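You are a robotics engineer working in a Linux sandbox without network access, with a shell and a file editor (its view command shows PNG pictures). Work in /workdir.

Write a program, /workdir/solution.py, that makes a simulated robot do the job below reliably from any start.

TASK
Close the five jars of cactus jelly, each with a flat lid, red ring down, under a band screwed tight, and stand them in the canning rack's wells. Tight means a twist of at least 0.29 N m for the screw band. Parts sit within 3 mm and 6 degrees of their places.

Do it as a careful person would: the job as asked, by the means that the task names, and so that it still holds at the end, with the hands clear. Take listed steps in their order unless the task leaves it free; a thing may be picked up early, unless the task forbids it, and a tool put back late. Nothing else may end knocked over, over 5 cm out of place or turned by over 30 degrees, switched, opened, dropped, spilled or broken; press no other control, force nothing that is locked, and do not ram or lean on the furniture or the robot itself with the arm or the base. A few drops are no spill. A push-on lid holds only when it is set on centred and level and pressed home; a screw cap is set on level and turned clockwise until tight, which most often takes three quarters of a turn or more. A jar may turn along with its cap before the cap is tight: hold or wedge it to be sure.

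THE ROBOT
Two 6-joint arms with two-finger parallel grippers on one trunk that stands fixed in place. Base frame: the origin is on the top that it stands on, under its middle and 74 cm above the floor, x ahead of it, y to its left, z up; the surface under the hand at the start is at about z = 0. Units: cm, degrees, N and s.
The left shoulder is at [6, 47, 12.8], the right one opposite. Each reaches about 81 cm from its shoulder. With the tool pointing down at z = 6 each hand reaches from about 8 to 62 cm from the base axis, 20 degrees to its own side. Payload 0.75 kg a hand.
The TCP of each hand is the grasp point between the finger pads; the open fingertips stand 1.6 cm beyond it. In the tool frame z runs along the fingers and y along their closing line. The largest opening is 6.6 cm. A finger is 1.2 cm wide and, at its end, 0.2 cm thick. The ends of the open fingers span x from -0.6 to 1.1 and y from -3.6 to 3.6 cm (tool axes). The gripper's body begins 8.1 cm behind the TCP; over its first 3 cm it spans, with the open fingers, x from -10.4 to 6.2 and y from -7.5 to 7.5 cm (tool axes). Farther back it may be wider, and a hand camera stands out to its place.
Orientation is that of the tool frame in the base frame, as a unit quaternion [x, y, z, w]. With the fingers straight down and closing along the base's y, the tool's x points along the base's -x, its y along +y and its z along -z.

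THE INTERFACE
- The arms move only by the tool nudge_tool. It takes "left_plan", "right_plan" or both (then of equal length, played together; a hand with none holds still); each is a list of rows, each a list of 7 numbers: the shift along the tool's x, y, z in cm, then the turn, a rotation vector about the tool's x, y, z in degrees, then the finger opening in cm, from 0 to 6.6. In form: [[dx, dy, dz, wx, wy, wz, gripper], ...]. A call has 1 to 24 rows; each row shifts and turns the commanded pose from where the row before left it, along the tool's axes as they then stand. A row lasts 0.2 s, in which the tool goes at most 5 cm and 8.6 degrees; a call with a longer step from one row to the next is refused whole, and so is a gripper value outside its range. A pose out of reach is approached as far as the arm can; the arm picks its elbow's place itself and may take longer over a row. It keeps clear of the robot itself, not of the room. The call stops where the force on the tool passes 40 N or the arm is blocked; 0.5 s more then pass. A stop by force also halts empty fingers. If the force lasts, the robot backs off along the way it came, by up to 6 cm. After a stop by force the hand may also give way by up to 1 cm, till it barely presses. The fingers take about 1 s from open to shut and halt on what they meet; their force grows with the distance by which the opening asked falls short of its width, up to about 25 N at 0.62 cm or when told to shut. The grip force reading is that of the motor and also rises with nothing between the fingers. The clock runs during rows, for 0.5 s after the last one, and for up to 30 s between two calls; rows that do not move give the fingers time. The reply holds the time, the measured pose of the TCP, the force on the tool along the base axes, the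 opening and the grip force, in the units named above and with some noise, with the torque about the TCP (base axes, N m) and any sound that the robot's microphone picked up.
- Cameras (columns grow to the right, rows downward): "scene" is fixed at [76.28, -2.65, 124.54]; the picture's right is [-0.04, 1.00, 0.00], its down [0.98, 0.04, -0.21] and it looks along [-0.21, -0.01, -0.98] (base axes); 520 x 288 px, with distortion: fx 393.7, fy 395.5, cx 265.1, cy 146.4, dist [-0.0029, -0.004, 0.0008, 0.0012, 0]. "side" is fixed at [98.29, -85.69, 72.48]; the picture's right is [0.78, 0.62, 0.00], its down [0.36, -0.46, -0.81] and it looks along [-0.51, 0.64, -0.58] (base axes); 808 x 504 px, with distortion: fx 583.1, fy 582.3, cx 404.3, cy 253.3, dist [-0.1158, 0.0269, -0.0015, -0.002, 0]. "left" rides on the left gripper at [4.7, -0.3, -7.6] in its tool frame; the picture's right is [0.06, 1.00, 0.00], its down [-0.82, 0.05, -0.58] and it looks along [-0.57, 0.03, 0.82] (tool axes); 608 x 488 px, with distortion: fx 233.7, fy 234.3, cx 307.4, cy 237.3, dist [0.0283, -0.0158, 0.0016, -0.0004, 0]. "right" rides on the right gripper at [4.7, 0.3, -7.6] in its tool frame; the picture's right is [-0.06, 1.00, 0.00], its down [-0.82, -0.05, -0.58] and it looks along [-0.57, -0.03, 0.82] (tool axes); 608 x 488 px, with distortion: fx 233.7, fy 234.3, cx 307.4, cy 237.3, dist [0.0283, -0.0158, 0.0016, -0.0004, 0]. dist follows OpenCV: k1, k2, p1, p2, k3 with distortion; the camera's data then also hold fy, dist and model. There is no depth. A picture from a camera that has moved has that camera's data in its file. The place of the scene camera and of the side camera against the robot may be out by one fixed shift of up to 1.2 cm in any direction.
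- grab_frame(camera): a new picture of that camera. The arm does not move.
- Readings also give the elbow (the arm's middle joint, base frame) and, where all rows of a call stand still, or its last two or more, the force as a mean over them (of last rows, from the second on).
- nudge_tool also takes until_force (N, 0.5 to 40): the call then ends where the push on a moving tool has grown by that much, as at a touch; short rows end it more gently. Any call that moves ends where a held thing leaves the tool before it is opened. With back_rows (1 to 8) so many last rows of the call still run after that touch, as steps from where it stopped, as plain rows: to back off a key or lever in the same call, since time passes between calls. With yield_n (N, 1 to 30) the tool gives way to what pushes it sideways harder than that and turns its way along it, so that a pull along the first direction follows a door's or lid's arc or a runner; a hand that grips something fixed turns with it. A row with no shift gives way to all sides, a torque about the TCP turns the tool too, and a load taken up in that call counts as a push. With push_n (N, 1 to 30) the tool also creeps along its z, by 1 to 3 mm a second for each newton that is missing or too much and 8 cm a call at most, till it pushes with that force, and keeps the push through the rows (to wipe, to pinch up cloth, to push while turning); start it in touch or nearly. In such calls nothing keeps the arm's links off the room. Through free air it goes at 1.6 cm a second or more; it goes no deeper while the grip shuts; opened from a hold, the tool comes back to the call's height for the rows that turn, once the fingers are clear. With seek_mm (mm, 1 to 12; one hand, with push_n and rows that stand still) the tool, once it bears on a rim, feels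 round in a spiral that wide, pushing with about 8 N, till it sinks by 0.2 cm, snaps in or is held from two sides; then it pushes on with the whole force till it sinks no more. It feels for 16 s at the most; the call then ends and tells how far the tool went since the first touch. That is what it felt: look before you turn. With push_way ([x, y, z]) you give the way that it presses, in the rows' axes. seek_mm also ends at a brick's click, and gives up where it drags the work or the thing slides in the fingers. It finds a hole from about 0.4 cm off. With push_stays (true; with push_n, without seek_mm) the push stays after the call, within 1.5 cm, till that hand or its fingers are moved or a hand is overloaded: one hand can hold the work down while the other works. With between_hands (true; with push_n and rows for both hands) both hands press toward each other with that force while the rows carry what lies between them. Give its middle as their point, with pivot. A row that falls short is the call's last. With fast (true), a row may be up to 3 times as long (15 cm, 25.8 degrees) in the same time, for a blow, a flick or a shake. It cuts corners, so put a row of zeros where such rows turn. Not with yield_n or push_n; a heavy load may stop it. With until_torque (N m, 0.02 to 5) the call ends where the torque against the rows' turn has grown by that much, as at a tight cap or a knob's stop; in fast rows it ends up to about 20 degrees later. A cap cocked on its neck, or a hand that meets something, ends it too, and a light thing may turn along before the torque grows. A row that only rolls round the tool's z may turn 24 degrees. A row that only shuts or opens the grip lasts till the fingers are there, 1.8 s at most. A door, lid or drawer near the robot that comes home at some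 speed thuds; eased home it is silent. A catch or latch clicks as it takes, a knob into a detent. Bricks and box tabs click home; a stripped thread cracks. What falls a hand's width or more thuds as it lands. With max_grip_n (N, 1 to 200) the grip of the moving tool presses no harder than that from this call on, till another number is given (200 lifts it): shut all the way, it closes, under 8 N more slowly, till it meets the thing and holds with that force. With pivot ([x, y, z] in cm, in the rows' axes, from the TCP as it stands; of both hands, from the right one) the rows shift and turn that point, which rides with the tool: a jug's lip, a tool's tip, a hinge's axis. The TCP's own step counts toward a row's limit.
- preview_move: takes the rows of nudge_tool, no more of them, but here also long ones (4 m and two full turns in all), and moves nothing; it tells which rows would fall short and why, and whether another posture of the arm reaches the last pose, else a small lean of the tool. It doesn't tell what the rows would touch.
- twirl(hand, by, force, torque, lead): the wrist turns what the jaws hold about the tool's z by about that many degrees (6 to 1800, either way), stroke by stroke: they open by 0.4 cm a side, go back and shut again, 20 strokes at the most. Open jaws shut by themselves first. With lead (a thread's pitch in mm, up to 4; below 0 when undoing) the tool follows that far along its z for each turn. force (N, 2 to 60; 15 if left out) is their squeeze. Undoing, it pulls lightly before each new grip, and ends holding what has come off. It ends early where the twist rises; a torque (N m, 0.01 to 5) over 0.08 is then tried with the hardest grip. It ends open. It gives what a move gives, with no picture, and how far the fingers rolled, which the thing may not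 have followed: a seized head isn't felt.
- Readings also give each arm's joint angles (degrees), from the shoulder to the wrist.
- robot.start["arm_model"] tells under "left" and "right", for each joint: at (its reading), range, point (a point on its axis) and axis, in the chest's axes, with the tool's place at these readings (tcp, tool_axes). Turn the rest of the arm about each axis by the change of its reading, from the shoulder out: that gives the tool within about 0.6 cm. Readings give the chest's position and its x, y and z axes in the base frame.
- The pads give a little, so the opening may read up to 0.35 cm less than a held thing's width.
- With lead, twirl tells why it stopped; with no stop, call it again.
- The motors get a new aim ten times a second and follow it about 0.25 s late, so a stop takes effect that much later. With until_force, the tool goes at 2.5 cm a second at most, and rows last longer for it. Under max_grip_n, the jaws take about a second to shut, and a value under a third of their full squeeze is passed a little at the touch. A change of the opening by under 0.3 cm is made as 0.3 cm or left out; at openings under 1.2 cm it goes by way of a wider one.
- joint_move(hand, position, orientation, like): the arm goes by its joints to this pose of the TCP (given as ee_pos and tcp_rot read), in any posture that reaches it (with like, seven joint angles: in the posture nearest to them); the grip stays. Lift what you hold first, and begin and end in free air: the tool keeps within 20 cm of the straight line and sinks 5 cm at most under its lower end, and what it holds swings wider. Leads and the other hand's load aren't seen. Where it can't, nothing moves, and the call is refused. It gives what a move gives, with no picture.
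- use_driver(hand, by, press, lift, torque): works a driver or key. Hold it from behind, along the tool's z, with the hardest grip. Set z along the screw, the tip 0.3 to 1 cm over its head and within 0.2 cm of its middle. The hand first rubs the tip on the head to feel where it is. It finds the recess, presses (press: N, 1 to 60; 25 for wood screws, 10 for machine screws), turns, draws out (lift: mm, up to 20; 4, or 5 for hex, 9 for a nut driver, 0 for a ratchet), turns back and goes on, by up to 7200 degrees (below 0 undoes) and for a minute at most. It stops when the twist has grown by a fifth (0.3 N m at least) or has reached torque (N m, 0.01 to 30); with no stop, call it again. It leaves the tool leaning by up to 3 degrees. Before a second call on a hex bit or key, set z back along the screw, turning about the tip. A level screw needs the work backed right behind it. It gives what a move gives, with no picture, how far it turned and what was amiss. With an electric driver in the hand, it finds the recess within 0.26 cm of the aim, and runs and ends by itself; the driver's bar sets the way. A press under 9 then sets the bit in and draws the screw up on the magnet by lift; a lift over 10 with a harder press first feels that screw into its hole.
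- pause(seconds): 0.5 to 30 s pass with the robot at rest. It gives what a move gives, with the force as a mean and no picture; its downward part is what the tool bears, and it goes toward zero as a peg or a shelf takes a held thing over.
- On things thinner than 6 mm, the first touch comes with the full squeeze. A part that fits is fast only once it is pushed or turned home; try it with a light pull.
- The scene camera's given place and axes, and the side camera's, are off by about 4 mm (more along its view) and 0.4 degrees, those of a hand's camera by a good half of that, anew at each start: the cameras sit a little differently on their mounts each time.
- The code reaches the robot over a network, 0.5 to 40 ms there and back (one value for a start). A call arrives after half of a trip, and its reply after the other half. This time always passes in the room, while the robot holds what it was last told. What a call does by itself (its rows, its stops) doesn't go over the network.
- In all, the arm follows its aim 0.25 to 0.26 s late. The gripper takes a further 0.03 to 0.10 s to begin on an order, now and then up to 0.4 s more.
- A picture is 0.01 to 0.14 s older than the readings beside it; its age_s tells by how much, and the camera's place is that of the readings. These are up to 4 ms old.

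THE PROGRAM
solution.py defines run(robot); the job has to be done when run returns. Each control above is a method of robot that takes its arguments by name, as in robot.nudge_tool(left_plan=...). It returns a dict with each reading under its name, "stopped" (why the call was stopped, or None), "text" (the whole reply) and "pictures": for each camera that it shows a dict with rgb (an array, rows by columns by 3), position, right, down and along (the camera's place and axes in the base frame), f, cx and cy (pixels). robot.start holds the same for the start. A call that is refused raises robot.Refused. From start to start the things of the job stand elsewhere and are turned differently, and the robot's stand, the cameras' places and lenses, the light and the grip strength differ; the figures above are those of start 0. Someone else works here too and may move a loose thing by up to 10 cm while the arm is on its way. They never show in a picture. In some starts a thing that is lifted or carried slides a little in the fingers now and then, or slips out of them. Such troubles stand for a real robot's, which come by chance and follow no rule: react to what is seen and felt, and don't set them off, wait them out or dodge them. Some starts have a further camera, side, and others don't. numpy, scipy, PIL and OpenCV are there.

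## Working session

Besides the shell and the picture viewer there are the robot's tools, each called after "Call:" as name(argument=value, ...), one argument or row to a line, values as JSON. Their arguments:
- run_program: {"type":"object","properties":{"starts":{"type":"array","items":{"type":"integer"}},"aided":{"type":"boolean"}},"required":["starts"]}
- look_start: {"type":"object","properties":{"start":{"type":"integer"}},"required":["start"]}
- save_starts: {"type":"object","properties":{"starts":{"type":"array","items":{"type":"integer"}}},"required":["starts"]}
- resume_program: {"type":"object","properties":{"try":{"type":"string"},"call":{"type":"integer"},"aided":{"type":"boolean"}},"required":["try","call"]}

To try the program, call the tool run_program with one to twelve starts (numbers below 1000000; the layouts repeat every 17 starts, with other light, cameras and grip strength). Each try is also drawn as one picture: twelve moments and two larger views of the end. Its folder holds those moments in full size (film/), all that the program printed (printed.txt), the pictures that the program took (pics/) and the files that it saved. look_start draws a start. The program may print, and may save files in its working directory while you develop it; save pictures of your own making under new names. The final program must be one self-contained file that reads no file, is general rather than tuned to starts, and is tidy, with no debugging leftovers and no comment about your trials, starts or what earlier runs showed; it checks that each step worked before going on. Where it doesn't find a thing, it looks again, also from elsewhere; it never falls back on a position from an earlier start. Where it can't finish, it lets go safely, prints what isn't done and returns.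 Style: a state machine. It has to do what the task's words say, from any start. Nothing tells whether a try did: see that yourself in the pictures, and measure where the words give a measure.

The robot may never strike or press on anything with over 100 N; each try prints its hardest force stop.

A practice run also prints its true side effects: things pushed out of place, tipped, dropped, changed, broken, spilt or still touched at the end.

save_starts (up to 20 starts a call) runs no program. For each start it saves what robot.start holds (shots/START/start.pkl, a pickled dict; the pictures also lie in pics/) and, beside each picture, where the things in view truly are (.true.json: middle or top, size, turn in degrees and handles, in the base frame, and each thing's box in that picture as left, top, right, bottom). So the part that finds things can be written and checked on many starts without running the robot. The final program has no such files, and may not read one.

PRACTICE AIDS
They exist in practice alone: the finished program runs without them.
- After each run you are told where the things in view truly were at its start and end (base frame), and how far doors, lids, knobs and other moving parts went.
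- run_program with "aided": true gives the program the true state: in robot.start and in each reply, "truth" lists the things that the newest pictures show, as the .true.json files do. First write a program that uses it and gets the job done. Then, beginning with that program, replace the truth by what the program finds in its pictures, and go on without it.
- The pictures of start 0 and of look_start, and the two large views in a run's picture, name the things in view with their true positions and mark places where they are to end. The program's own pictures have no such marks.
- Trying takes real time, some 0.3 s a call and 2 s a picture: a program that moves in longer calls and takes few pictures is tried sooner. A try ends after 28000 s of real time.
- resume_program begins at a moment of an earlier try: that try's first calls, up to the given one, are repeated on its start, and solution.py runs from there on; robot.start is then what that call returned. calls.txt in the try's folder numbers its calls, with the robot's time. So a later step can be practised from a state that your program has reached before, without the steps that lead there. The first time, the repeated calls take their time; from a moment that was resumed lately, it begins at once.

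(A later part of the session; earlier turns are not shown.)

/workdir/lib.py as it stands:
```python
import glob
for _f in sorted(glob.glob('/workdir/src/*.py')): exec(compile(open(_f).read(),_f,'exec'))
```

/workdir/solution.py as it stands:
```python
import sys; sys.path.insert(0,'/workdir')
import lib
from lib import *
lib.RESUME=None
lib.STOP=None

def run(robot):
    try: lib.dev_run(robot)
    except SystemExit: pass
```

Call:
run_program(
  starts=[1,2,3,5,6,8],
  aided=true,
)

```text
start 1: the program ran to its end; ended at 2476 s after 1666 calls; force stops 8, the hardest at 47 N; side effects: cj jar0 is still touched; picture: runs/062_start1/film.png
truly, at the start (base frame, cm): canning rack middle [51.0, -10.0, 1.9], turned 90.0 degrees; jelly jar middle [47.8, -53.2, 5.8], turned 123.0 degrees; flat lid middle [63.2, 10.9, 2.4], turned 89.0 degrees; jelly jar middle [63.3, -47.1, 5.8], turned 151.0 degrees; flat lid middle [63.4, 21.3, 2.4], turned 89.0 degrees; jelly jar middle [51.7, -39.6, 5.8], turned 93.0 degrees; flat lid middle [63.6, 31.7, 2.4], turned 89.0 degrees; jelly jar middle [37.9, -53.9, 5.8], turned -5.0 degrees; flat lid middle [63.8, 42.1, 2.4], turned 89.0 degrees; jelly jar middle [36.1, -38.5, 5.8], turned 103.0 degrees; flat lid middle [52.3, 16.4, 2.4], turned 89.0 degrees; screw band middle [39.3, 8.8, 1.8], turned 162.0 degrees; screw band middle [36.3, 21.0, 1.8], turned -144.0 degrees; screw band middle [41.6, 32.2, 1.8], turned 89.0 degrees; screw band middle [42.0, 47.5, 1.7], turned -160.0 degrees; screw band middle [52.7, 37.2, 1.8], turned 89.0 degrees
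truly, at the end (base frame, cm): canning rack middle [51.0, -10.0, 1.9], turned 90.0 degrees; jelly jar middle [34.2, -46.6, 20.4], turned 97.0 degrees; flat lid middle [49.0, 8.4, 1.2], turned 86.0 degrees; jelly jar middle [37.7, 19.7, 4.5], turned 170.0 degrees; flat lid middle [66.6, 17.8, 1.7], turned 19.0 degrees; jelly jar middle [51.9, 7.7, 4.7], turned 124.0 degrees; flat lid middle [38.2, 24.5, 4.7], turned -6.0 degrees; jelly jar middle [44.7, 14.0, 4.5], turned 134.0 degrees; flat lid middle [47.7, 17.8, 4.7], turned -37.0 degrees; jelly jar middle [40.9, 0.8, 3.4], turned -44.0 degrees; flat lid middle [55.9, 10.4, 4.6], turned 124.0 degrees; screw band middle [47.5, 17.4, 4.6], turned -31.0 degrees; screw band middle [55.5, 10.1, 4.7], turned 124.0 degrees; screw band middle [38.2, 24.0, 4.7], turned 177.0 degrees; screw band middle [42.1, 47.7, 1.7], turned -160.0 degrees; screw band middle [52.8, 37.2, 1.8], turned 88.0 degrees
329 Trouble: stopped in row 4 (right hand): the held thing left the tool
335 Trouble: the jar in work is not seen
339 Trouble: the jar in work is not seen
343 Trouble: the jar in work is not seen
405 Trouble: the jar in work is not seen
409 Trouble: the jar in work is not seen
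413 Trouble: the jar in work is not seen
417 Trouble: the jar in work is not seen
481 Trouble: the fingers have missed the lid
533 Trouble: the fingers have missed the lid
580 Trouble: stopped in row 15 (left hand): the held thing left the tool
630 Trouble: the fingers have missed the lid
680 Trouble: the fingers have missed the lid
727 Trouble: stopped in row 1 (left hand): the held thing left the tool
765 Trouble: the lid is not where it was
836 Trouble: stopped in row 1 (left hand): the force on the tool passed its limit at 47 N (the readings are from after the stop)
878 Trouble: stopped in row 8 (left hand): the force on the tool passed its limit at 40 N (the readings are from after the stop)
1076 Trouble: stopped in row 3 (right hand): the held thing left the tool
1082 Trouble: the jar in work is not seen
1086 Trouble: the jar in work is not seen
1090 Trouble: the jar in work is not seen
1123 Trouble: the lid is not where it was
1158 Trouble: the jar is not where it was
1198 Trouble: the fingers have missed the jar's neck
1292 Trouble: the band is not where it was
1574 Trouble: stopped in row 4 (right hand): the held thing left the tool
1580 Trouble: the jar in work is not seen
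1584 Trouble: the jar in work is not seen
1588 Trouble: the jar in work is not seen
1640 Trouble: stopped in row 1 (right hand): the force on the tool passed its limit at 40 N (the readings are from after the stop)
1644 Trouble: stopped in row 1 (right hand): the force on the tool passed its limit at 40 N (the readings are from after the stop)
1648 Trouble: stopped in row 1 (right hand): the force on the tool passed its limit at 41 N (the readings are from after the stop)
1652 Trouble: stopped in row 1 (right hand): the force on the tool passed its limit at 44 N (the readings are from after the stop)
1656 Trouble: stopped in row 1 (right hand): the force on the tool passed its limit at 40 N (the readings are from after the stop)
1665 Trouble: stopped in row 1 (right hand): the force on the tool passed its limit at 40 N (the readings are from after the stop)
1666 Not done: 5 of the jars do not stand closed in the rack.

start 2: the program crashed; ended at 1104 s after 727 calls; force stops 0; side effects: cj jar0 is still touched; cj jar0 does not stay where it was left; cj lid1 does not stay where it was left; cj band0 does not stay where it was left; picture: runs/062_start2/film.png
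truly, at the start (base frame, cm): canning rack middle [55.5, -9.0, 1.9], turned 93.0 degrees; jelly jar middle [68.1, -48.8, 5.8], turned -105.0 degrees; flat lid middle [65.7, 12.2, 2.4], turned 93.0 degrees; jelly jar middle [58.4, -34.9, 5.8], turned 167.0 degrees; flat lid middle [65.2, 22.6, 2.4], turned 93.0 degrees; jelly jar middle [40.2, -53.3, 5.8], turned 61.0 degrees; flat lid middle [64.7, 33.0, 2.4], turned 93.0 degrees; jelly jar middle [39.1, -41.6, 5.8], turned -70.0 degrees; flat lid middle [64.2, 43.4, 2.4], turned 93.0 degrees; jelly jar middle [46.8, -31.1, 5.8], turned -178.0 degrees; flat lid middle [54.5, 16.9, 2.4], turned 93.0 degrees; screw band middle [43.7, 11.2, 1.8], turned 93.0 degrees; screw band middle [43.0, 26.4, 1.8], turned 92.0 degrees; screw band middle [52.9, 26.4, 1.8], turned -67.0 degrees; screw band middle [39.0, 43.7, 1.8], turned -158.0 degrees; screw band middle [53.5, 37.7, 1.8], turned 93.0 degrees
truly, at the end (base frame, cm): canning rack middle [63.2, -14.2, 1.9], turned 56.0 degrees; jelly jar middle [47.3, 11.8, 10.6], turned -51.0 degrees; flat lid middle [34.1, -5.7, 3.6], turned -177.0 degrees; jelly jar middle [33.9, -0.9, 3.5], turned 0.0 degrees; flat lid middle [46.9, 11.5, 15.4], turned 42.0 degrees; jelly jar middle [40.2, -53.3, 5.8], turned 61.0 degrees; flat lid middle [64.7, 33.0, 2.4], turned 93.0 degrees; jelly jar middle [35.1, 17.5, 3.4], turned 179.0 degrees; flat lid middle [64.2, 43.4, 2.4], turned 93.0 degrees; jelly jar middle [72.4, -14.5, 6.7], turned 115.0 degrees; flat lid middle [73.8, -15.5, 11.2], turned -9.0 degrees; screw band middle [47.0, 11.6, 15.0], turned -66.0 degrees; screw band middle [73.7, -15.5, 10.7], turned -111.0 degrees; screw band middle [34.1, -5.3, 3.6], turned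 0.0 degrees; screw band middle [39.0, 43.8, 1.8], turned -158.0 degrees; screw band middle [53.5, 37.7, 1.8], turned 93.0 degrees
229 Trouble: stopped in row 10 (right hand): the held thing left the tool
236 Trouble: the closed jar stands askew
240 Trouble: the jar in work is not seen
244 Trouble: the jar in work is not seen
437 Trouble: the jar has not gone into its ring
457 Trouble: the well is not where it was
474 Trouble: stopped in row 6 (right hand): the held thing left the tool
480 Trouble: the jar in work is not seen
523 Trouble: stopped in row 17 (right hand): the held thing left the tool
723 Trouble: the jar has not gone into its ring
Traceback (most recent call last):
  File "solution.py", line 8, in run
    try: lib.dev_run(robot)
         ~~~~~~~~~~~^^^^^^^
  File "/workdir/src/z_dev.py", line 44, in dev_run
    if not RESUME: return run(robot)  # DEV
                          ~~~^^^^^^^
  File "/workdir/src/f_job.py", line 793, in run
    job.run(job.survey)
    ~~~~~~~^^^^^^^^^^^^
  File "/workdir/src/f_job.py", line 95, in run
    state = state()
  File "/workdir/src/f_job.py", line 421, in bring_jar
    self.set_down(arm, self.station)
    ~~~~~~~~~~~~~^^^^^^^^^^^^^^^^^^^
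  File "/workdir/src/f_job.py", line 375, in set_down
    if self.measure_hold(arm, arm.look()) and kind != "closed jar":
       ~~~~~~~~~~~~~~~~~^^^^^^^^^^^^^^^^^
  File "/workdir/src/f_job.py", line 206, in measure_hold
    found = locate(shot, guess.kind, guess.centre, guess.normal, reach, 0.66 * reach, 10.0)
  File "/workdir/src/b_vision.py", line 274, in locate
    centre = slide_search(shot, edges, centre, normal, reach, deep)
  File "/workdir/src/b_vision.py", line 248, in slide_search
    if score.max() > best[0]:
       ^^^^^^^^^
AttributeError: 'float' object has no attribute 'max'

start 3: the program ran to its end; ended at 342 s after 214 calls; force stops 0; side effects: none; picture: runs/062_start3/film.png
truly, at the start (base frame, cm): canning rack middle [52.1, -4.1, 1.9], turned 3.0 degrees; jelly jar middle [50.8, -49.0, 5.8], turned 145.0 degrees; flat lid middle [59.4, 18.0, 2.4], turned 93.0 degrees; jelly jar middle [61.6, -28.0, 5.8], turned 7.0 degrees; flat lid middle [58.8, 28.4, 2.4], turned 93.0 degrees; jelly jar middle [61.4, -47.4, 5.8], turned 71.0 degrees; flat lid middle [58.3, 38.8, 2.4], turned 93.0 degrees; jelly jar middle [34.2, -26.4, 5.8], turned 8.0 degrees; flat lid middle [57.7, 49.2, 2.4], turned 93.0 degrees; jelly jar middle [46.3, -23.2, 5.8], turned 15.0 degrees; flat lid middle [48.1, 22.6, 2.4], turned 93.0 degrees; screw band middle [37.4, 16.8, 1.8], turned 93.0 degrees; screw band middle [34.0, 27.2, 1.8], turned -111.0 degrees; screw band middle [36.3, 37.6, 1.8], turned 93.0 degrees; screw band middle [32.9, 47.8, 1.8], turned 4.0 degrees; screw band middle [47.0, 43.4, 1.8], turned 93.0 degrees
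truly, at the end (base frame, cm): canning rack middle [52.1, -4.1, 1.9], turned 3.0 degrees; jelly jar middle [50.8, -49.0, 5.8], turned 145.0 degrees; flat lid middle [59.4, 18.0, 2.4], turned 93.0 degrees; jelly jar middle [41.9, 10.1, 5.4], turned 11.0 degrees; flat lid middle [58.8, 28.4, 2.4], turned 93.0 degrees; jelly jar middle [61.4, -47.4, 5.8], turned 71.0 degrees; flat lid middle [58.3, 38.8, 2.4], turned 93.0 degrees; jelly jar middle [34.2, -26.4, 5.8], turned 8.0 degrees; flat lid middle [57.7, 49.2, 2.4], turned 93.0 degrees; jelly jar middle [46.3, -23.2, 5.8], turned 15.0 degrees; flat lid middle [50.5, 21.7, 2.2], turned 97.0 degrees; screw band middle [44.7, 31.3, 1.8], turned 117.0 degrees; screw band middle [34.1, 27.2, 1.8], turned -111.0 degrees; screw band middle [36.3, 37.6, 1.8], turned 93.0 degrees; screw band middle [32.9, 47.8, 1.8], turned 4.0 degrees; screw band middle [47.0, 43.4, 1.8], turned 93.0 degrees
111 Trouble: the jar is not where it was
118 Trouble: the jar is not where it was
127 Trouble: the jar is not where it was
136 Trouble: the jar is not where it was
143 Trouble: stopped in row 4 (left hand): the held thing left the tool
158 Trouble: the lid is not where it was
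180 Trouble: the lid is not where it was
200 Trouble: the lid is not where it was
212 Trouble: the lid is not where it was
214 Not done: 5 of the jars do not stand closed in the rack.

start 5: the program ran to its end; ended at 1716 s after 1137 calls; force stops 0; side effects: none; picture: runs/062_start5/film.png
truly, at the start (base frame, cm): canning rack middle [48.9, -11.1, 1.9], turned 87.0 degrees; jelly jar middle [49.4, -53.8, 5.8], turned -8.0 degrees; flat lid middle [64.0, 13.1, 2.4], turned 92.0 degrees; jelly jar middle [60.7, -30.5, 5.8], turned 121.0 degrees; flat lid middle [63.6, 23.5, 2.4], turned 92.0 degrees; jelly jar middle [60.8, -51.4, 5.8], turned 140.0 degrees; flat lid middle [63.3, 33.9, 2.4], turned 92.0 degrees; jelly jar middle [39.4, -52.1, 5.8], turned -86.0 degrees; flat lid middle [63.0, 44.3, 2.4], turned 92.0 degrees; jelly jar middle [42.0, -37.1, 5.8], turned 132.0 degrees; flat lid middle [52.8, 17.9, 2.4], turned 92.0 degrees; screw band middle [39.4, 10.7, 1.8], turned -171.0 degrees; screw band middle [35.4, 22.6, 1.7], turned -179.0 degrees; screw band middle [41.3, 33.2, 1.8], turned 92.0 degrees; screw band middle [36.4, 45.8, 1.6], turned -128.0 degrees; screw band middle [52.9, 37.8, 1.8], turned 75.0 degrees
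truly, at the end (base frame, cm): canning rack middle [48.8, -11.1, 1.9], turned 87.0 degrees; jelly jar middle [49.4, -53.8, 5.8], turned -8.0 degrees; flat lid middle [55.4, -16.3, 10.4], turned -12.0 degrees; jelly jar middle [55.7, -6.4, 5.6], turned 131.0 degrees; flat lid middle [36.8, 4.0, 3.7], turned -131.0 degrees; jelly jar middle [33.1, 7.1, 3.5], turned 47.0 degrees; flat lid middle [63.3, 33.9, 2.4], turned 92.0 degrees; jelly jar middle [39.4, -52.1, 5.8], turned -86.0 degrees; flat lid middle [63.0, 44.3, 2.4], turned 92.0 degrees; jelly jar middle [55.4, -16.4, 5.6], turned 107.0 degrees; flat lid middle [55.7, -6.3, 10.4], turned 49.0 degrees; screw band middle [55.4, -16.4, 10.0], turned -10.0 degrees; screw band middle [55.7, -6.4, 10.0], turned 49.0 degrees; screw band middle [36.4, 4.2, 3.6], turned -134.0 degrees; screw band middle [36.4, 46.0, 1.6], turned -127.0 degrees; screw band middle [52.9, 37.9, 1.8], turned 75.0 degrees
79 Trouble: stopped in row 5 (right hand): the held thing left the tool
242 Trouble: the closed jar does not sit in the fingers as it should
280 Trouble: the jar has not gone into its ring
369 Trouble: the fingers have missed the lid
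452 Trouble: the jar in work is not seen
571 Trouble: the jar is not where it was
732 Trouble: the left hand does not reach [ 46. -21.  14.]
759 Trouble: the left hand does not reach [ 46. -21.  14.]
786 Trouble: the left hand does not reach [ 47. -21.  14.]
814 Trouble: the left hand does not reach [ 46. -21.  14.]
842 Trouble: the left hand does not reach [ 47. -21.  14.]
894 Trouble: the left hand does not reach [ 47. -21.  14.]
919 Trouble: the left hand does not reach [ 46. -21.  14.]
969 Trouble: the left hand does not reach [ 47. -21.  14.]
997 Trouble: the left hand does not reach [ 47. -21.  14.]
1046 Trouble: the left hand does not reach [ 46. -21.  14.]
1071 Trouble: the left hand does not reach [ 47. -21.  14.]
1133 Trouble: the left hand does not reach [ 47. -21.  14.]
1137 Not done: 3 of the jars do not stand closed in the rack.

start 6: the program ran to its end; ended at 1920 s after 1327 calls; force stops 0; side effects: none; picture: runs/062_start6/film.png
truly, at the start (base frame, cm): canning rack middle [50.8, -7.8, 1.9], turned 179.0 degrees; jelly jar middle [68.5, -52.8, 5.8], turned 59.0 degrees; flat lid middle [61.9, 13.1, 2.4], turned 90.0 degrees; jelly jar middle [62.6, -38.1, 5.8], turned -23.0 degrees; flat lid middle [62.0, 23.5, 2.4], turned 90.0 degrees; jelly jar middle [53.5, -42.6, 5.8], turned 92.0 degrees; flat lid middle [62.0, 33.9, 2.4], turned 90.0 degrees; jelly jar middle [40.4, -45.8, 5.8], turned 34.0 degrees; flat lid middle [62.0, 44.3, 2.4], turned 90.0 degrees; jelly jar middle [53.4, -53.4, 5.8], turned -39.0 degrees; flat lid middle [50.9, 18.3, 2.4], turned 90.0 degrees; screw band middle [39.9, 13.1, 1.8], turned 90.0 degrees; screw band middle [36.5, 24.0, 1.8], turned -25.0 degrees; screw band middle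 [48.9, 28.8, 1.8], turned 3.0 degrees; screw band middle [34.3, 44.5, 1.8], turned -87.0 degrees; screw band middle [45.5, 44.3, 1.8], turned 130.0 degrees
truly, at the end (base frame, cm): canning rack middle [50.8, -7.8, 1.9], turned 179.0 degrees; jelly jar middle [42.8, -10.2, 5.6], turned 11.0 degrees; flat lid middle [55.7, -1.1, 10.4], turned 31.0 degrees; jelly jar middle [58.7, -10.6, 5.6], turned -100.0 degrees; flat lid middle [50.7, -16.1, 10.4], turned -10.0 degrees; jelly jar middle [55.7, -1.1, 5.6], turned 117.0 degrees; flat lid middle [34.0, 4.9, 3.8], turned 42.0 degrees; jelly jar middle [50.7, -16.1, 5.6], turned 39.0 degrees; flat lid middle [42.8, -10.2, 10.4], turned -48.0 degrees; jelly jar middle [30.7, 8.4, 3.5], turned 42.0 degrees; flat lid middle [58.8, -10.6, 10.4], turned -63.0 degrees; screw band middle [50.7, -16.1, 10.0], turned -79.0 degrees; screw band middle [58.7, -10.6, 10.0], turned 93.0 degrees; screw band middle [55.7, -1.1, 10.0], turned -173.0 degrees; screw band middle [33.7, 5.2, 3.7], turned 45.0 degrees; screw band middle [42.8, -10.2, 10.0], turned -91.0 degrees
113 Trouble: the fingers have missed the lid
469 Trouble: the left hand does not reach [56. -3. 14.]
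493 Trouble: the left hand does not reach [56. -3. 14.]
546 Trouble: the jar is not where it was
947 Trouble: the jar has not gone into its ring
994 Trouble: the left hand does not reach [ 43. -12.  14.]
1013 Trouble: the jar in work is not seen
1017 Trouble: the jar in work is not seen
1082 Trouble: the fingers have missed the lid
1120 Trouble: the lid is not where it was
1327 Not done: 1 of the jars do not stand closed in the rack.

start 8: the program ran to its end; ended at 3187 s after 2196 calls; force stops 6, the hardest at 49 N; side effects: none; picture: runs/062_start8/film.png
truly, at the start (base frame, cm): canning rack middle [54.5, -9.8, 1.9], turned 87.0 degrees; jelly jar middle [55.3, -52.2, 5.8], turned -106.0 degrees; flat lid middle [63.9, 11.5, 2.4], turned 90.0 degrees; jelly jar middle [57.1, -29.0, 5.8], turned 12.0 degrees; flat lid middle [63.8, 21.9, 2.4], turned 90.0 degrees; jelly jar middle [68.3, -33.8, 5.8], turned -177.0 degrees; flat lid middle [63.8, 32.3, 2.4], turned 90.0 degrees; jelly jar middle [42.1, -50.7, 5.8], turned 152.0 degrees; flat lid middle [63.7, 42.7, 2.4], turned 90.0 degrees; jelly jar middle [42.7, -33.0, 5.8], turned 167.0 degrees; flat lid middle [52.8, 16.7, 2.4], turned 90.0 degrees; screw band middle [41.9, 11.4, 1.8], turned 90.0 degrees; screw band middle [41.8, 21.8, 1.8], turned 90.0 degrees; screw band middle [41.8, 32.2, 1.8], turned 90.0 degrees; screw band middle [39.1, 44.2, 1.8], turned -120.0 degrees; screw band middle [52.7, 37.5, 1.8], turned 90.0 degrees
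truly, at the end (base frame, cm): canning rack middle [54.5, -9.8, 1.9], turned 87.0 degrees; jelly jar middle [38.4, 4.2, 5.3], turned -56.0 degrees; flat lid middle [21.0, 21.2, 3.6], turned 71.0 degrees; jelly jar middle [61.1, -14.9, 5.6], turned -84.0 degrees; flat lid middle [33.0, 16.8, 10.0], turned 29.0 degrees; jelly jar middle [34.3, 16.8, 5.4], turned 171.0 degrees; flat lid middle [45.7, 4.8, 0.8], turned -50.0 degrees; jelly jar middle [42.1, -50.7, 5.8], turned 152.0 degrees; flat lid middle [37.1, -3.5, 0.2], turned 6.0 degrees; jelly jar middle [25.6, 19.7, 3.5], turned 82.0 degrees; flat lid middle [61.0, -14.9, 10.4], turned 111.0 degrees; screw band middle [61.1, -14.9, 10.0], turned -137.0 degrees; screw band middle [31.8, 8.4, 0.8], turned 81.0 degrees; screw band middle [21.4, 21.0, 3.6], turned -106.0 degrees; screw band middle [39.3, 44.1, 1.8], turned -120.0 degrees; screw band middle [33.2, 16.8, 9.6], turned -80.0 degrees
e band is not where it was
276 Trouble: the band is not where it was
369 Trouble: the left hand does not reach [63. -7. 14.]
580 Trouble: the left hand does not reach [63. -7. 14.]
610 Trouble: the left hand does not reach [63. -7. 14.]
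626 Trouble: the jar in work is not seen
630 Trouble: the jar in work is not seen
809 Trouble: the left hand does not reach [63. -7. 14.]
836 Trouble: the left hand does not reach [63. -7. 14.]
865 Trouble: the left hand does not reach [63. -7. 14.]
890 Trouble: the left hand does not reach [63. -7. 14.]
917 Trouble: the left hand does not reach [63. -7. 14.]
945 Trouble: the left hand does not reach [63. -7. 14.]
974 Trouble: the left hand does not reach [63. -7. 14.]
988 Trouble: the jar in work is not seen
1059 Trouble: the jar is not where it was
1098 Trouble: the jar is not where it was
1135 Trouble: the jar is not where it was
1175 Trouble: the jar is not where it was
1196 Trouble: stopped in row 4 (left hand): the force on the tool passed its limit at 42 N (the readings are from after the stop)
1241 Trouble: stopped in row 5 (left hand): the force on the tool passed its limit at 40 N (the readings are from after the stop)
1290 Trouble: stopped in row 5 (left hand): the force on the tool passed its limit at 40 N (the readings are from after the stop)
1339 Trouble: stopped in row 1 (left hand): the force on the tool passed its limit at 41 N (the readings are from after the stop)
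1424 Trouble: the fingers have missed the lid
1467 Trouble: the band is not where it was
1508 Trouble: stopped in row 2 (left hand): the force on the tool passed its limit at 49 N (the readings are from after the stop)
1563 Trouble: the fingers have missed the lid
1614 Trouble: stopped in row 5 (left hand): the held thing left the tool
1669 Trouble: the jar is not where it was
1690 Trouble: stopped in row 5 (left hand): the force on the tool passed its limit at 41 N (the readings are from after the stop)
1765 Trouble: the fingers have missed the lid
1811 Trouble: the fingers have missed the lid
1870 Trouble: the jar is not where it was
1907 Trouble: the jar is not where it was
1927 Trouble: stopped in row 4 (left hand): the held thing left the tool
1966 Trouble: the lid is not where it was
2054 Trouble: the fingers have missed the lid
2100 Trouble: the fingers have missed the lid
2145 Trouble: stopped in row 4 (left hand): the held thing left the tool
2195 Trouble: a part is missing
2196 Not done: 4 of the jars do not stand closed in the rack.
```

```bash
cd /workdir; for s in 1 2 5 6 8; do echo "#### $s"; awk '/== take_closed_jar/{p=1} p{print} /== (inspect_closed_jar|regroup)/{p=0}' runs/062_start$s/log.txt | grep -E "plan|hold closed jar q|Trouble|foot|ring|^[0-9]+ w |down" | cut -c1-170 | head -32; done
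```

```text
#### 1
314 plan 0.34 0 right 55.0
329 Trouble: stopped in row 4 (right hand): the held thing left the tool
1059 plan 0.58 0 right 55.0
1076 Trouble: stopped in row 3 (right hand): the held thing left the tool
1558 plan 0.14 0 right 55.0
1574 Trouble: stopped in row 4 (right hand): the held thing left the tool
#### 2
204 plan 0.01 1 right 55.0
218 hold closed jar q 0.53 0.96 moved [ 0.07  0.37 -0.29] 1.1 w 6.5 29.3 ahead/up [1.9 3.2]
221 hold closed jar q 0.51 0.96 moved [ 0.03 -0.04 -0.06] 0.8 w 6.5 28.8 ahead/up [1.71 3.25]
221 ring [ 1.32 -0.4  -1.32] 0.00 0.00
228 hold closed jar q 0.31 0.97 moved [0.81 0.52 0.44] 0.2 w 6.46 28.6 ahead/up [2.32 3.85]
228 hold closed jar q 0.34 0.98 moved [0.85 0.47 0.36] 1.5 w 6.46 28.6 ahead/up [2.32 3.77]
228 hold closed jar q 0.33 0.96 moved [0.42 0.21 0.71] 5.0 w 6.46 28.6 ahead/up [2.7  3.62]
228 hold closed jar q 0.27 1.00 moved [0.94 0.72 0.35] 2.9 w 6.46 28.6 ahead/up [1.57 4.03]
228 hold closed jar q 0.25 0.95 moved [-0.36  0.17 -0.09] 0.5 w 6.46 28.6 ahead/up [2.8  2.12]
228 hold closed jar q 0.21 0.93 moved [0.79 0.15 0.33] 6.4 w 6.46 28.6 ahead/up [0.08 4.03]
228 foot [0.77 0.7  1.86]
229 Trouble: stopped in row 10 (right hand): the held thing left the tool
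414 plan 0.01 1 right 55.0
428 hold closed jar q 0.38 0.97 moved [0.53 0.64 0.13] 0.9 w 6.54 30.2 ahead/up [2.24 3.48]
428 hold closed jar q 0.40 0.97 moved [0.53 0.65 0.13] 0.9 w 6.54 30.2 ahead/up [2.25 3.48]
431 hold closed jar q 0.43 0.96 moved [-0.23 -0.04 -0.15] 1.7 w 6.54 30.2 ahead/up [1.94 3.39]
431 ring [-0.37 -0.55  1.76] 0.00 0.10
435 hold closed jar q 0.43 0.97 moved [0.18 0.13 0.06] 0.4 w 6.54 30.3 ahead/up [1.86 3.6 ]
435 foot [ 0.61 -0.36  0.99]
437 hold closed jar q 0.40 0.97 moved [ 0.19  0.1  -0.09] 3.2 w 6.54 30.2 ahead/up [1.85 3.61]
437 foot [ 0.49 -0.33  0.51]
437 Trouble: the jar has not gone into its ring
452 plan 0.01 1 right 55.0
457 Trouble: the well is not where it was
459 plan 0.01 1 right 55.0
473 hold closed jar q 0.46 0.95 moved [ 0.18  0.29 -0.06] 0.8 w 6.54 29.9 ahead/up [1.86 3.4 ]
474 Trouble: stopped in row 6 (right hand): the held thing left the tool
694 plan 0.01 1 right 55.0
712 hold closed jar q 0.46 0.96 moved [ 0.    0.11 -0.27] 1.6 w 6.54 30.2 ahead/up [1.62 3.16]
715 hold closed jar q 0.50 0.97 moved [ 0.01 -0.01 -0.01] 0.7 w 6.54 30.3 ahead/up [1.58 3.18]
715 ring [-0.31 -0.61  1.72] 0.00 0.02
721 hold closed jar q 0.18 0.97 moved [-0.25  0.11 -0.71] 1.4 w 6.5 30.2 ahead/up [1.19 2.58]
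#### 5
221 plan 0.09 0 left 55.0
236 hold closed jar q 0.46 0.97 moved [ 0.27 -0.14 -0.37] 0.6 w 6.52 27.3 ahead/up [1.8 2.9]
240 hold closed jar q 0.41 0.97 moved [-0.11  0.09  0.05] 1.3 w 6.52 27.0 ahead/up [1.5  3.04]
240 ring [-0.17 -1.36 -1.25] 0.00 0.00
242 hold closed jar q 0.31 0.97 moved [ 0.17 -0.24  0.08] 0.7 w 6.52 27.2 ahead/up [1.6 3.2]
242 hold closed jar q 0.33 0.97 moved [ 0.17 -0.25  0.07] 0.7 w 6.52 27.2 ahead/up [1.6 3.2]
242 hold closed jar q 0.28 0.95 moved [ 0.08 -0.43  0.27] 1.3 w 6.52 27.2 ahead/up [2.49 2.92]
242 hold closed jar q 0.31 1.00 moved [ 1.11 -1.27  0.54] 5.0 w 6.52 27.2 ahead/up [2.09 3.93]
242 hold closed jar q 0.19 0.92 moved [-0.82  0.78  0.03] 1.7 w 6.52 27.2 ahead/up [1.66 2.02]
242 hold closed jar q 0.18 1.00 moved [ 0.82 -0.6   2.25] 0.8 w 6.52 27.2 ahead/up [0.46 5.69]
242 Trouble: the closed jar does not sit in the fingers as it should
255 plan 0.25 0 left 55.0
267 hold closed jar q 0.48 0.97 moved [ 0.37 -0.06 -0.33] 0.6 w 6.52 30.3 ahead/up [1.8  3.05]
271 hold closed jar q 0.46 0.96 moved [-0.1  -0.06  0.02] 0.9 w 6.52 30.0 ahead/up [1.64 3.15]
271 ring [-0.17 -1.32 -1.24] 0.00 0.00
278 hold closed jar q 0.37 0.96 moved [ 0.14 -0.12 -0.06] 2.7 w 6.5 30.0 ahead/up [1.53 3.22]
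278 hold closed jar q 0.40 0.96 moved [ 0.23 -0.21  0.11] 1.2 w 6.5 30.0 ahead/up [1.65 3.39]
278 foot [ 0.18 -0.53  1.52]
280 hold closed jar q 0.39 0.96 moved [ 0.05 -0.05  0.03] 0.1 w 6.5 29.9 ahead/up [1.7  3.44]
280 hold closed jar q 0.39 0.96 moved [ 0.05 -0.05  0.03] 0.1 w 6.5 29.9 ahead/up [1.7  3.44]
280 hold closed jar q 0.25 0.93 moved [-0.43  0.25  0.17] 1.4 w 6.5 29.9 ahead/up [2.04 3.01]
280 hold closed jar q 0.39 1.00 moved [ 1.46 -1.13  0.56] 5.0 w 6.5 29.9 ahead/up [2.46 4.3 ]
280 hold closed jar q 0.21 0.91 moved [-0.3  -0.6   0.97] 3.5 w 6.5 29.9 ahead/up [3.46 3.06]
280 hold closed jar q 0.16 0.78 moved [-0.35  0.51 -1.42] 1.5 w 6.5 29.9 ahead/up [-1.01  2.41]
280 foot [ 1.76 -1.66 -0.09]
280 Trouble: the jar has not gone into its ring
294 plan 0.28 0 left 55.0
311 hold closed jar q 0.45 0.96 moved [ 0.15 -0.13 -0.3 ] 0.3 w 6.52 30.3 ahead/up [1.77 3.06]
315 hold closed jar q 0.46 0.96 moved [-0.09  0.03  0.01] 0.5 w 6.52 30.6 ahead/up [1.58 3.13]
315 ring [-0.17 -1.34 -1.23] 0.00 0.00
317 hold closed jar q 0.46 0.96 moved [ 0.04 -0.06 -0.02] 0.5 w 6.52 30.9 ahead/up [1.42 3.22]
317 foot [ 0.07 -0.12  1.28]
#### 6
255 plan 0.08 0 right 55.0
269 hold closed jar q 0.61 0.97 moved [ 0.06  0.2  -0.2 ] 1.2 w 6.52 30.5 ahead/up [1.61 3.14]
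273 hold closed jar q 0.53 0.97 moved [-0.06 -0.08  0.03] 0.6 w 6.52 30.7 ahead/up [1.45 3.2 ]
273 ring [ 1.25 -0.48 -1.36] 0.00 0.00
278 hold closed jar q 0.50 0.97 moved [-0.02  0.   -0.  ] 0.2 w 6.52 31.0 ahead/up [1.19 3.3 ]
278 foot [0.23 0.13 1.39]
280 hold closed jar q 0.49 0.97 moved [ 0.02 -0.01 -0.01] 0.3 w 6.52 30.4 ahead/up [1.2  3.29]
280 foot [-0.34  0.24 -1.08]
283 down closed jar [ 59.2  -10.96  11.11] lean 9.8 q 0.49 0.97 | true [59.6, -10.4, 10.3] d [-0.53 -0.6  -0.  ] tilt 8
456 plan 0.02 1 left 46.0
469 hold closed jar q 0.28 0.99 moved [ 0.76 -0.48 -0.18] 2.9 w 6.55 31.2 ahead/up [2.29 3.18]
469 hold closed jar q 0.33 0.99 moved [ 0.99 -0.89 -0.05] 5.1 w 6.55 31.2 ahead/up [2.75 3.31]
469 hold closed jar q 0.24 0.89 moved [0.23 0.21 0.89] 4.2 w 6.55 31.2 ahead/up [2.27 3.72]
469 hold closed jar q 0.38 0.99 moved [ 1.21 -0.74  0.02] 0.9 w 6.55 31.2 ahead/up [1.84 3.7 ]
469 hold closed jar q 0.15 0.92 moved [1.14 0.54 0.54] 2.0 w 6.55 31.2 ahead/up [3.33 2.64]
469 hold closed jar q 0.25 0.88 moved [ 0.13 -0.27 -0.08] 1.3 w 6.55 31.2 ahead/up [-0.24  3.67]
469 Trouble: the left hand does not reach [56. -3. 14.]
480 plan 0.04 1 left 46.0
493 hold closed jar q 0.30 0.97 moved [ 0.39 -0.54 -0.09] 1.9 w 6.52 26.9 ahead/up [2.28 3.33]
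493 hold closed jar q 0.30 0.97 moved [ 0.35 -0.46 -0.07] 2.5 w 6.52 26.9 ahead/up [2.2  3.35]
493 hold closed jar q 0.20 0.98 moved [ 0.05  0.45 -0.35] 2.1 w 6.52 26.9 ahead/up [2.17 2.49]
493 hold closed jar q 0.38 0.99 moved [ 1.01 -0.91 -0.12] 4.3 w 6.52 26.9 ahead/up [2.   3.67]
493 hold closed jar q 0.23 0.97 moved [ 0.3   0.63 -0.01] 4.5 w 6.52 26.9 ahead/up [2.89 2.05]
493 hold closed jar q 0.23 0.95 moved [ 0.28 -0.56 -0.37] 5.1 w 6.52 26.9 ahead/up [0.23 3.53]
493 Trouble: the left hand does not reach [56. -3. 14.]
504 plan 0.06 1 left 46.0
519 hold closed jar q 0.33 0.96 moved [ 0.66 -0.53  0.05] 0.9 w 6.52 29.9 ahead/up [2.14 3.25]
519 hold closed jar q 0.35 0.98 moved [ 0.95 -0.6  -0.09] 1.5 w 6.52 29.9 ahead/up [2.38 3.11]
519 hold closed jar q 0.25 0.98 moved [ 0.06  0.4  -0.42] 2.9 w 6.52 29.9 ahead/up [1.85 2.27]
519 hold closed jar q 0.29 0.99 moved [ 1.23 -1.21  0.17] 3.1 w 6.52 29.9 ahead/up [2.12 3.66]
519 hold closed jar q 0.15 0.94 moved [ 1.73 -0.19  0.08] 6.9 w 6.52 29.9 ahead/up [4.06 2.09]
519 hold closed jar q 0.25 0.94 moved [ 0.56 -0.69 -0.17] 7.9 w 6.52 29.9 ahead/up [0.34 3.39]
#### 8
354 plan 0.12 0 left 55.0
369 hold closed jar q 0.49 0.97 moved [ 0.55 -0.11 -0.16] 2.0 w 6.53 27.5 ahead/up [1.91 3.03]
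369 Trouble: the left hand does not reach [63. -7. 14.]
381 plan 0.35 4 right 46.0
399 hold closed jar q 0.36 0.96 moved [-0.22  0.85 -0.06] 1.2 w 6.53 29.7 ahead/up [2.12 3.29]
399 hold closed jar q 0.47 0.96 moved [-0.02  0.88  0.01] 3.1 w 6.53 29.7 ahead/up [2.21 3.35]
403 hold closed jar q 0.53 0.95 moved [-0.24 -0.3  -0.12] 1.8 w 6.49 30.7 ahead/up [1.75 3.29]
403 ring [-0.28  0.27  0.82] 0.00 0.03
410 hold closed jar q 0.58 0.96 moved [ 0.   -0.02 -0.01] 0.2 w 6.49 30.4 ahead/up [1.33 3.46]
410 foot [0.17 0.07 1.35]
412 hold closed jar q 0.60 0.96 moved [-0.03 -0.03  0.02] 0.4 w 6.49 30.8 ahead/up [1.28 3.49]
412 foot [-0.19 -0.02 -1.06]
415 down closed jar [ 61.76 -14.96  10.8 ] lean 9.6 q 0.60 0.96 | true [61.1, -14.8, 10.0] d [ 0.54 -0.23 -0.02] tilt 2
567 plan 0.08 0 left 55.0
580 hold closed jar q 0.57 0.97 moved [ 0.11 -0.05 -0.39] 0.4 w 6.53 30.8 ahead/up [1.58 2.94]
580 Trouble: the left hand does not reach [63. -7. 14.]
593 plan 0.20 0 left 55.0
610 hold closed jar q 0.41 0.98 moved [ 0.46 -0.12 -0.11] 2.5 w 6.53 30.6 ahead/up [1.85 3.21]
610 Trouble: the left hand does not reach [63. -7. 14.]
795 plan 0.08 0 left 55.0
809 hold closed jar q 0.59 0.97 moved [ 0.19 -0.2  -0.41] 0.9 w 6.53 30.6 ahead/up [1.63 2.95]
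809 Trouble: the left hand does not reach [63. -7. 14.]
822 plan 0.22 0 left 55.0
836 hold closed jar q 0.61 0.97 moved [ 0.01 -0.05 -0.34] 0.8 w 6.53 30.8 ahead/up [1.64 3.13]
836 Trouble: the left hand does not reach [63. -7. 14.]
848 plan 0.29 0 left 55.0
865 hold closed jar q 0.55 0.98 moved [-0.08  0.16 -0.37] 4.1 w 6.56 27.9 ahead/up [1.49 2.93]
865 Trouble: the left hand does not reach [63. -7. 14.]
877 plan 0.23 0 left 55.0
890 hold closed jar q 0.57 0.97 moved [ 0.   -0.14 -0.32] 0.6 w 6.53 31.5 ahead/up [1.65 3.1 ]
890 Trouble: the left hand does not reach [63. -7. 14.]
902 plan 0.29 0 left 55.0
```

```bash
cd /workdir && for s in 1 2 3 5 6 8; do grep "==" runs/062_start$s/log.txt | tail -1; ls -la --time-style=full-iso runs/062_start$s/log.txt runs/062_start$s/film.png | awk '{print $7,$9}'; done; ls -la --time-style=full-iso solution.py; nproc; du -sh runs; df -h /workdir | tail -1
```

```text
1666 == report t 2476 real 3708
00:00:00.000000000 runs/062_start1/film.png
06:20:48.749694679 runs/062_start1/log.txt
724 == bring_jar t 1098 real 1561
00:00:00.000000000 runs/062_start2/film.png
05:45:14.057616658 runs/062_start2/log.txt
214 == report t 342 real 471
00:00:00.000000000 runs/062_start3/film.png
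05:26:52.301576390 runs/062_start3/log.txt
1137 == report t 1716 real 2409
00:00:00.000000000 runs/062_start5/film.png
05:59:10.649647235 runs/062_start5/log.txt
1327 == report t 1920 real 2570
00:00:00.000000000 runs/062_start6/film.png
06:02:10.429653805 runs/062_start6/log.txt
2196 == report t 3187 real 4110
00:00:00.000000000 runs/062_start8/film.png
06:27:49.727549203 runs/062_start8/log.txt
-rw-r--r-- 1 agent agent 174 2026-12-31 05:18:01.441556987 +0000 solution.py
2
2.1G	runs
/dev/vda        252G  3.6G   78G   5% /
```

```bash
cd /workdir && grep -v "  roll" runs/062_start6/log.txt | cut -c1-175 | sed -n 1,110p
```

```text
0 == survey t 0 real 0
26 calibrated left 50 [-0.    0.41 -0.53  2.07 -1.16 -3.47  0.    0.    0.2  -0.16  0.1  -0.05 -0.04 -0.12  0.06] [0.21 0.25 0.3  0.2  0.19] 5 -19.5
50 calibrated right 39 [ 0.   -0.61  0.27  2.52  3.08  5.38  0.    0.   -0.16  0.01  0.11  0.07 -0.16 -0.07  0.1 ] [0.23 0.23 0.17 0.22 0.2 ] 5 -18.0
51 scene shift [-0.   -0.81  0.  ] [50.55 -8.61  0.  ]
51    left -0.38 -19.85
51    right -1.96 -19.84
51 == choose_station t 109 real 113
51 station [38.24 11.22  1.  ] 15
51 == next_step t 109 real 116
51 == take_band t 109 real 116
53 examine band [40.05 12.5   2.74] lean 0.7 q 0.67 1.00 | true [39.9, 13.1, 1.8] d [ 0.15 -0.6   0.11] tilt 0
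65 hold band q 0.86 0.57 moved [-0.11 -0.05  0.07] 1.3 w 0.83 33.8 ahead/up [-0.58  0.27]
65 hold band [40.01 12.51  5.85] lean 0.6 q 0.86 0.57 | true [39.9, 13.2, 4.9] d [ 0.12 -0.69  0.12] tilt 0
65 == put_aside t 126 real 132
69 hold band q 0.83 0.56 moved [ 0.01  0.01 -0.02] 0.4 w 0.83 33.5 ahead/up [-0.57  0.23]
69 hold band [39.19 33.62  5.63] lean 0.3 q 0.83 0.56 | true [38.7, 34.3, 4.7] d [ 0.49 -0.69  0.1 ] tilt 0
73 == next_step t 137 real 149
73 == take_jar t 137 real 149
76 examine jar [ 61.67 -38.94  10.63] lean 1.8 q 0.93 1.00 | true [62.6, -38.1, 5.8] d [-0.8  -0.91  0.03] tilt 0
78 examine jar [ 61.65 -38.93  10.7 ] lean 1.0 q 0.54 1.00 | true [62.6, -38.1, 5.8] d [-0.89 -0.88  0.1 ] tilt 0
84 hold jar q 0.64 0.91 moved [ 0.5   0.01 -0.  ] 1.4 w 6.52 29.4 ahead/up [0.05 1.1 ]
84 hold jar [ 61.99 -38.73  13.46] lean 1.3 q 0.64 0.91 | true [62.8, -37.9, 8.5] d [-0.77 -0.93  0.16] tilt 0
84 == bring_jar t 153 real 165
89 hold jar q 0.67 0.92 moved [ 0.03  0.06 -0.03] 0.3 w 6.52 30.0 ahead/up [0.13 1.07]
89 hold jar [38.46 11.38 13.41] lean 1.1 q 0.67 0.92 | true [38.0, 11.5, 8.7] d [ 0.37 -0.1  -0.09] tilt 2
96 == inspect_station t 173 real 192
100 work shows jar off 0.47 rise 0.14 lean 1.2
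100 top jar [38.11 10.78 10.74] lean 1.2 q 0.87 1.00 | true [38.0, 11.4, 5.8] d [ 0.13 -0.72  0.14] tilt 0
100 == take_lid t 182 real 200
103 examine lid [51.19 17.39  2.57] lean 0.8 q 0.83 1.00 | true [50.9, 18.3, 2.4] d [ 0.29 -0.91 -0.01] tilt 0
110 examine lid [51.19 17.41  2.57] lean 1.1 q 0.53 0.97 | true [51.0, 18.3, 2.4] d [ 0.2  -0.89 -0.01] tilt 0
113 w 6.34
113 Trouble: the fingers have missed the lid
113 == regroup t 195 real 217
115 == take_stock t 198 real 220
118 work shows jar off 0.05 rise -0.02 lean 1.1
118 top jar [38.13 10.82 10.72] lean 1.1 q 0.90 1.00 | true [38.0, 11.4, 5.8] d [ 0.12 -0.67  0.12] tilt 0
118 == next_step t 202 real 224
118 == inspect_station t 202 real 224
120 work shows jar off 0.03 rise -0.03 lean 1.1
120 top jar [38.13 10.79 10.71] lean 1.1 q 0.93 1.00 | true [38.0, 11.4, 5.8] d [ 0.11 -0.69  0.11] tilt 0
120 == take_lid t 204 real 226
123 examine lid [51.43 17.29  2.55] lean 0.8 q 0.81 1.00 | true [51.2, 18.2, 2.4] d [ 0.23 -0.91 -0.03] tilt 0
126 examine lid [51.45 17.27  2.58] lean 0.9 q 0.58 1.00 | true [51.2, 18.2, 2.4] d [ 0.25 -0.93 -0.  ] tilt 0
131 hold lid q 0.62 0.94 moved [0.03 0.   0.09] 0.5 w 6.41 4.1 ahead/up [0.73 0.54]
131 hold lid [51.67 17.42  5.72] lean 0.7 q 0.62 0.94 | true [51.4, 18.3, 5.5] d [ 0.27 -0.88  0.04] tilt 0
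131 == set_lid t 216 real 243
135 hold lid q 0.56 0.94 moved [ 0.02 -0.01  0.  ] 0.6 w 6.41 4.2 ahead/up [0.75 0.53]
135 hold lid [39.1   9.7  14.41] lean 0.5 q 0.56 0.94 | true [39.0, 10.4, 14.2] d [ 0.1  -0.7   0.03] tilt 0
135 under it [-0.02 -0.01 -0.05] q 0.95 0.65
148 == inspect_station t 232 real 269
150 work shows lid off 0.05 rise 0.18 lean 0.2
150 top lid [38.16 10.75 10.89] lean 0.2 q 0.77 1.00 | true [38.0, 11.4, 10.6] d [ 0.16 -0.65  0.11] tilt 0
150 == take_band t 234 real 273
153 examine band [36.79 23.38  2.81] lean 0.8 q 0.68 1.00 | true [36.5, 24.0, 1.8] d [ 0.28 -0.63  0.18] tilt 0
164 hold band q 0.90 0.56 moved [-0.2  -0.15  0.03] 1.4 w 0.76 33.3 ahead/up [-0.56  0.24]
164 hold band [36.47 23.36  5.75] lean 0.6 q 0.90 0.56 | true [36.2, 24.0, 4.8] d [ 0.28 -0.63  0.12] tilt 1
164 == set_band t 248 real 289
169 hold band q 0.83 0.56 moved [0.   0.01 0.01] 0.1 w 0.76 33.0 ahead/up [-0.57  0.25]
169 hold band [39.08  9.7  14.9 ] lean 0.6 q 0.83 0.56 | true [39.0, 10.4, 14.0] d [ 0.09 -0.7   0.07] tilt 1
169 under it [ 0.01 -0.03  0.15] q 0.74 0.33
181 == inspect_station t 267 real 320
184 work shows band off 0.11 rise 0.99 lean 0.3
184 top band [38.15 10.83 11.7 ] lean 0.3 q 0.69 1.00 | true [38.0, 11.4, 10.8] d [ 0.14 -0.57  0.07] tilt 0
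184 == tighten t 270 real 324
188 band [ 0.02 -0.1  -0.04] 0.7365591397849462
207 twists [] 0.1606583138116625
207 == inspect_station t 311 real 392
211 work shows band off 0.09 rise 0.49 lean 0.2
211 top band [38.19 10.91 11.2 ] lean 0.2 q 0.76 1.00 | true [38.1, 11.5, 10.4] d [ 0.09 -0.59 -0.03] tilt 0
211 == tighten t 320 real 400
214 band [ 0.05 -0.06  0.05] 0.8097826086956522
230 twists [0.18 0.26 0.12] 0.1606583138116625
230 == inspect_station t 353 real 461
233 work shows band off 1.07 rise 0.34 lean 0.7
233 top band [38.53 11.92 11.05] lean 0.7 q 0.79 1.00 | true [38.4, 12.5, 10.2] d [ 0.14 -0.59  0.02] tilt 0
233 == tighten t 356 real 465
236 band [ 0.03 -0.09  0.06] 0.8054054054054054
252 twists [0.27 0.43 0.47 0.41] 0.1606583138116625
252 == inspect_station t 384 real 512
255 work shows band off 0.39 rise 0.31 lean 0.8
255 top band [38.51 12.31 11.02] lean 0.8 q 0.76 1.00 | true [38.4, 12.9, 10.2] d [ 0.12 -0.6  -0.01] tilt 0
255 == take_closed_jar t 390 real 519
255 plan 0.08 0 right 55.0
258 well 0 [ 58.41 -11.26   3.65] moved [0.02 0.18 0.  ] own [-0.    0.01  0.01] {0: 0.58, 1: 0.69}
260 closed band [38.57 12.45 11.02] lean 1.8 q 0.71 1.00 | true [38.4, 12.9, 10.2] d [ 0.16 -0.47 -0.01] tilt 0
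264 side [-0.04  0.23 -0.18] [-0.01  0.01  1.  ] 0.5549738219895288 1.0
269 hold closed jar q 0.61 0.97 moved [ 0.06  0.2  -0.2 ] 1.2 w 6.52 30.5 ahead/up [1.61 3.14]
269 hold closed jar [39.01 15.68 12.07] lean 16.1 q 0.61 0.97 | true [38.8, 15.8, 11.3] d [ 0.18 -0.35 -0.03] tilt 17
269 == stow t 416 real 553
273 hold closed jar q 0.53 0.97 moved [-0.06 -0.08  0.03] 0.6 w 6.52 30.7 ahead/up [1.45 3.2 ]
273 hold closed jar [61.35 -9.25 17.31] lean 14.4 q 0.53 0.97 | true [61.6, -8.3, 16.4] d [-0.42 -1.06  0.11] tilt 16
273 ring [ 1.25 -0.48 -1.36] 0.00 0.00
278 hold closed jar q 0.50 0.97 moved [-0.02  0.   -0.  ] 0.2 w 6.52 31.0 ahead/up [1.19 3.3 ]
278 hold closed jar [ 60.31 -10.49  14.92] lean 10.1 q 0.50 0.97 | true [60.7, -9.7, 14.0] d [-0.52 -0.84  0.1 ] tilt 12
278 foot [0.23 0.13 1.39]
279 F [ 1.4  0.6 -0.3]
280 hold closed jar q 0.49 0.97 moved [ 0.02 -0.01 -0.01] 0.3 w 6.52 30.4 ahead/up [1.2  3.29]
280 hold closed jar [ 59.87 -10.57  12.43] lean 10.6 q 0.49 0.97 | true [60.4, -10.0, 11.5] d [-0.68 -0.61  0.12] tilt 12
280 foot [-0.34  0.24 -1.08]
283 down closed jar [ 59.2  -10.96  11.11] lean 9.8 q 0.49 0.97 | true [59.6, -10.4, 10.3] d [-0.53 -0.6  -0.  ] tilt 8
283 F [2.3 0.4 3.5]
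286 == inspect_closed_jar t 438 real 595
289 work shows band off 0.14 rise 0.45 lean 1.4
289 top band [ 58.37 -11.4   10.85] lean 1.4 q 0.80 1.00 | true [58.7, -10.6, 10.0] d [-0.33 -0.82  0.02] tilt 0
291 == next_step t 447 real 603
291 == take_jar t 447 real 603
293 new jar [ 54.24 -19.3   10.22] lean 6.9 q 0.38 0.55 | true [58.7, -10.6, 5.6] d [-4.74 -8.19 -0.15] tilt 0
293 examine jar [ 52.39 -43.24  10.61] lean 1.4 q 0.77 1.00 | true [53.5, -42.5, 5.8] d [-1.02 -0.82  0.01] tilt 0
295 examine jar [ 52.37 -43.24  10.65] lean 0.7 q 0.54 1.00 | true [53.5, -42.5, 5.8] d [-1.09 -0.78  0.05] tilt 0
```

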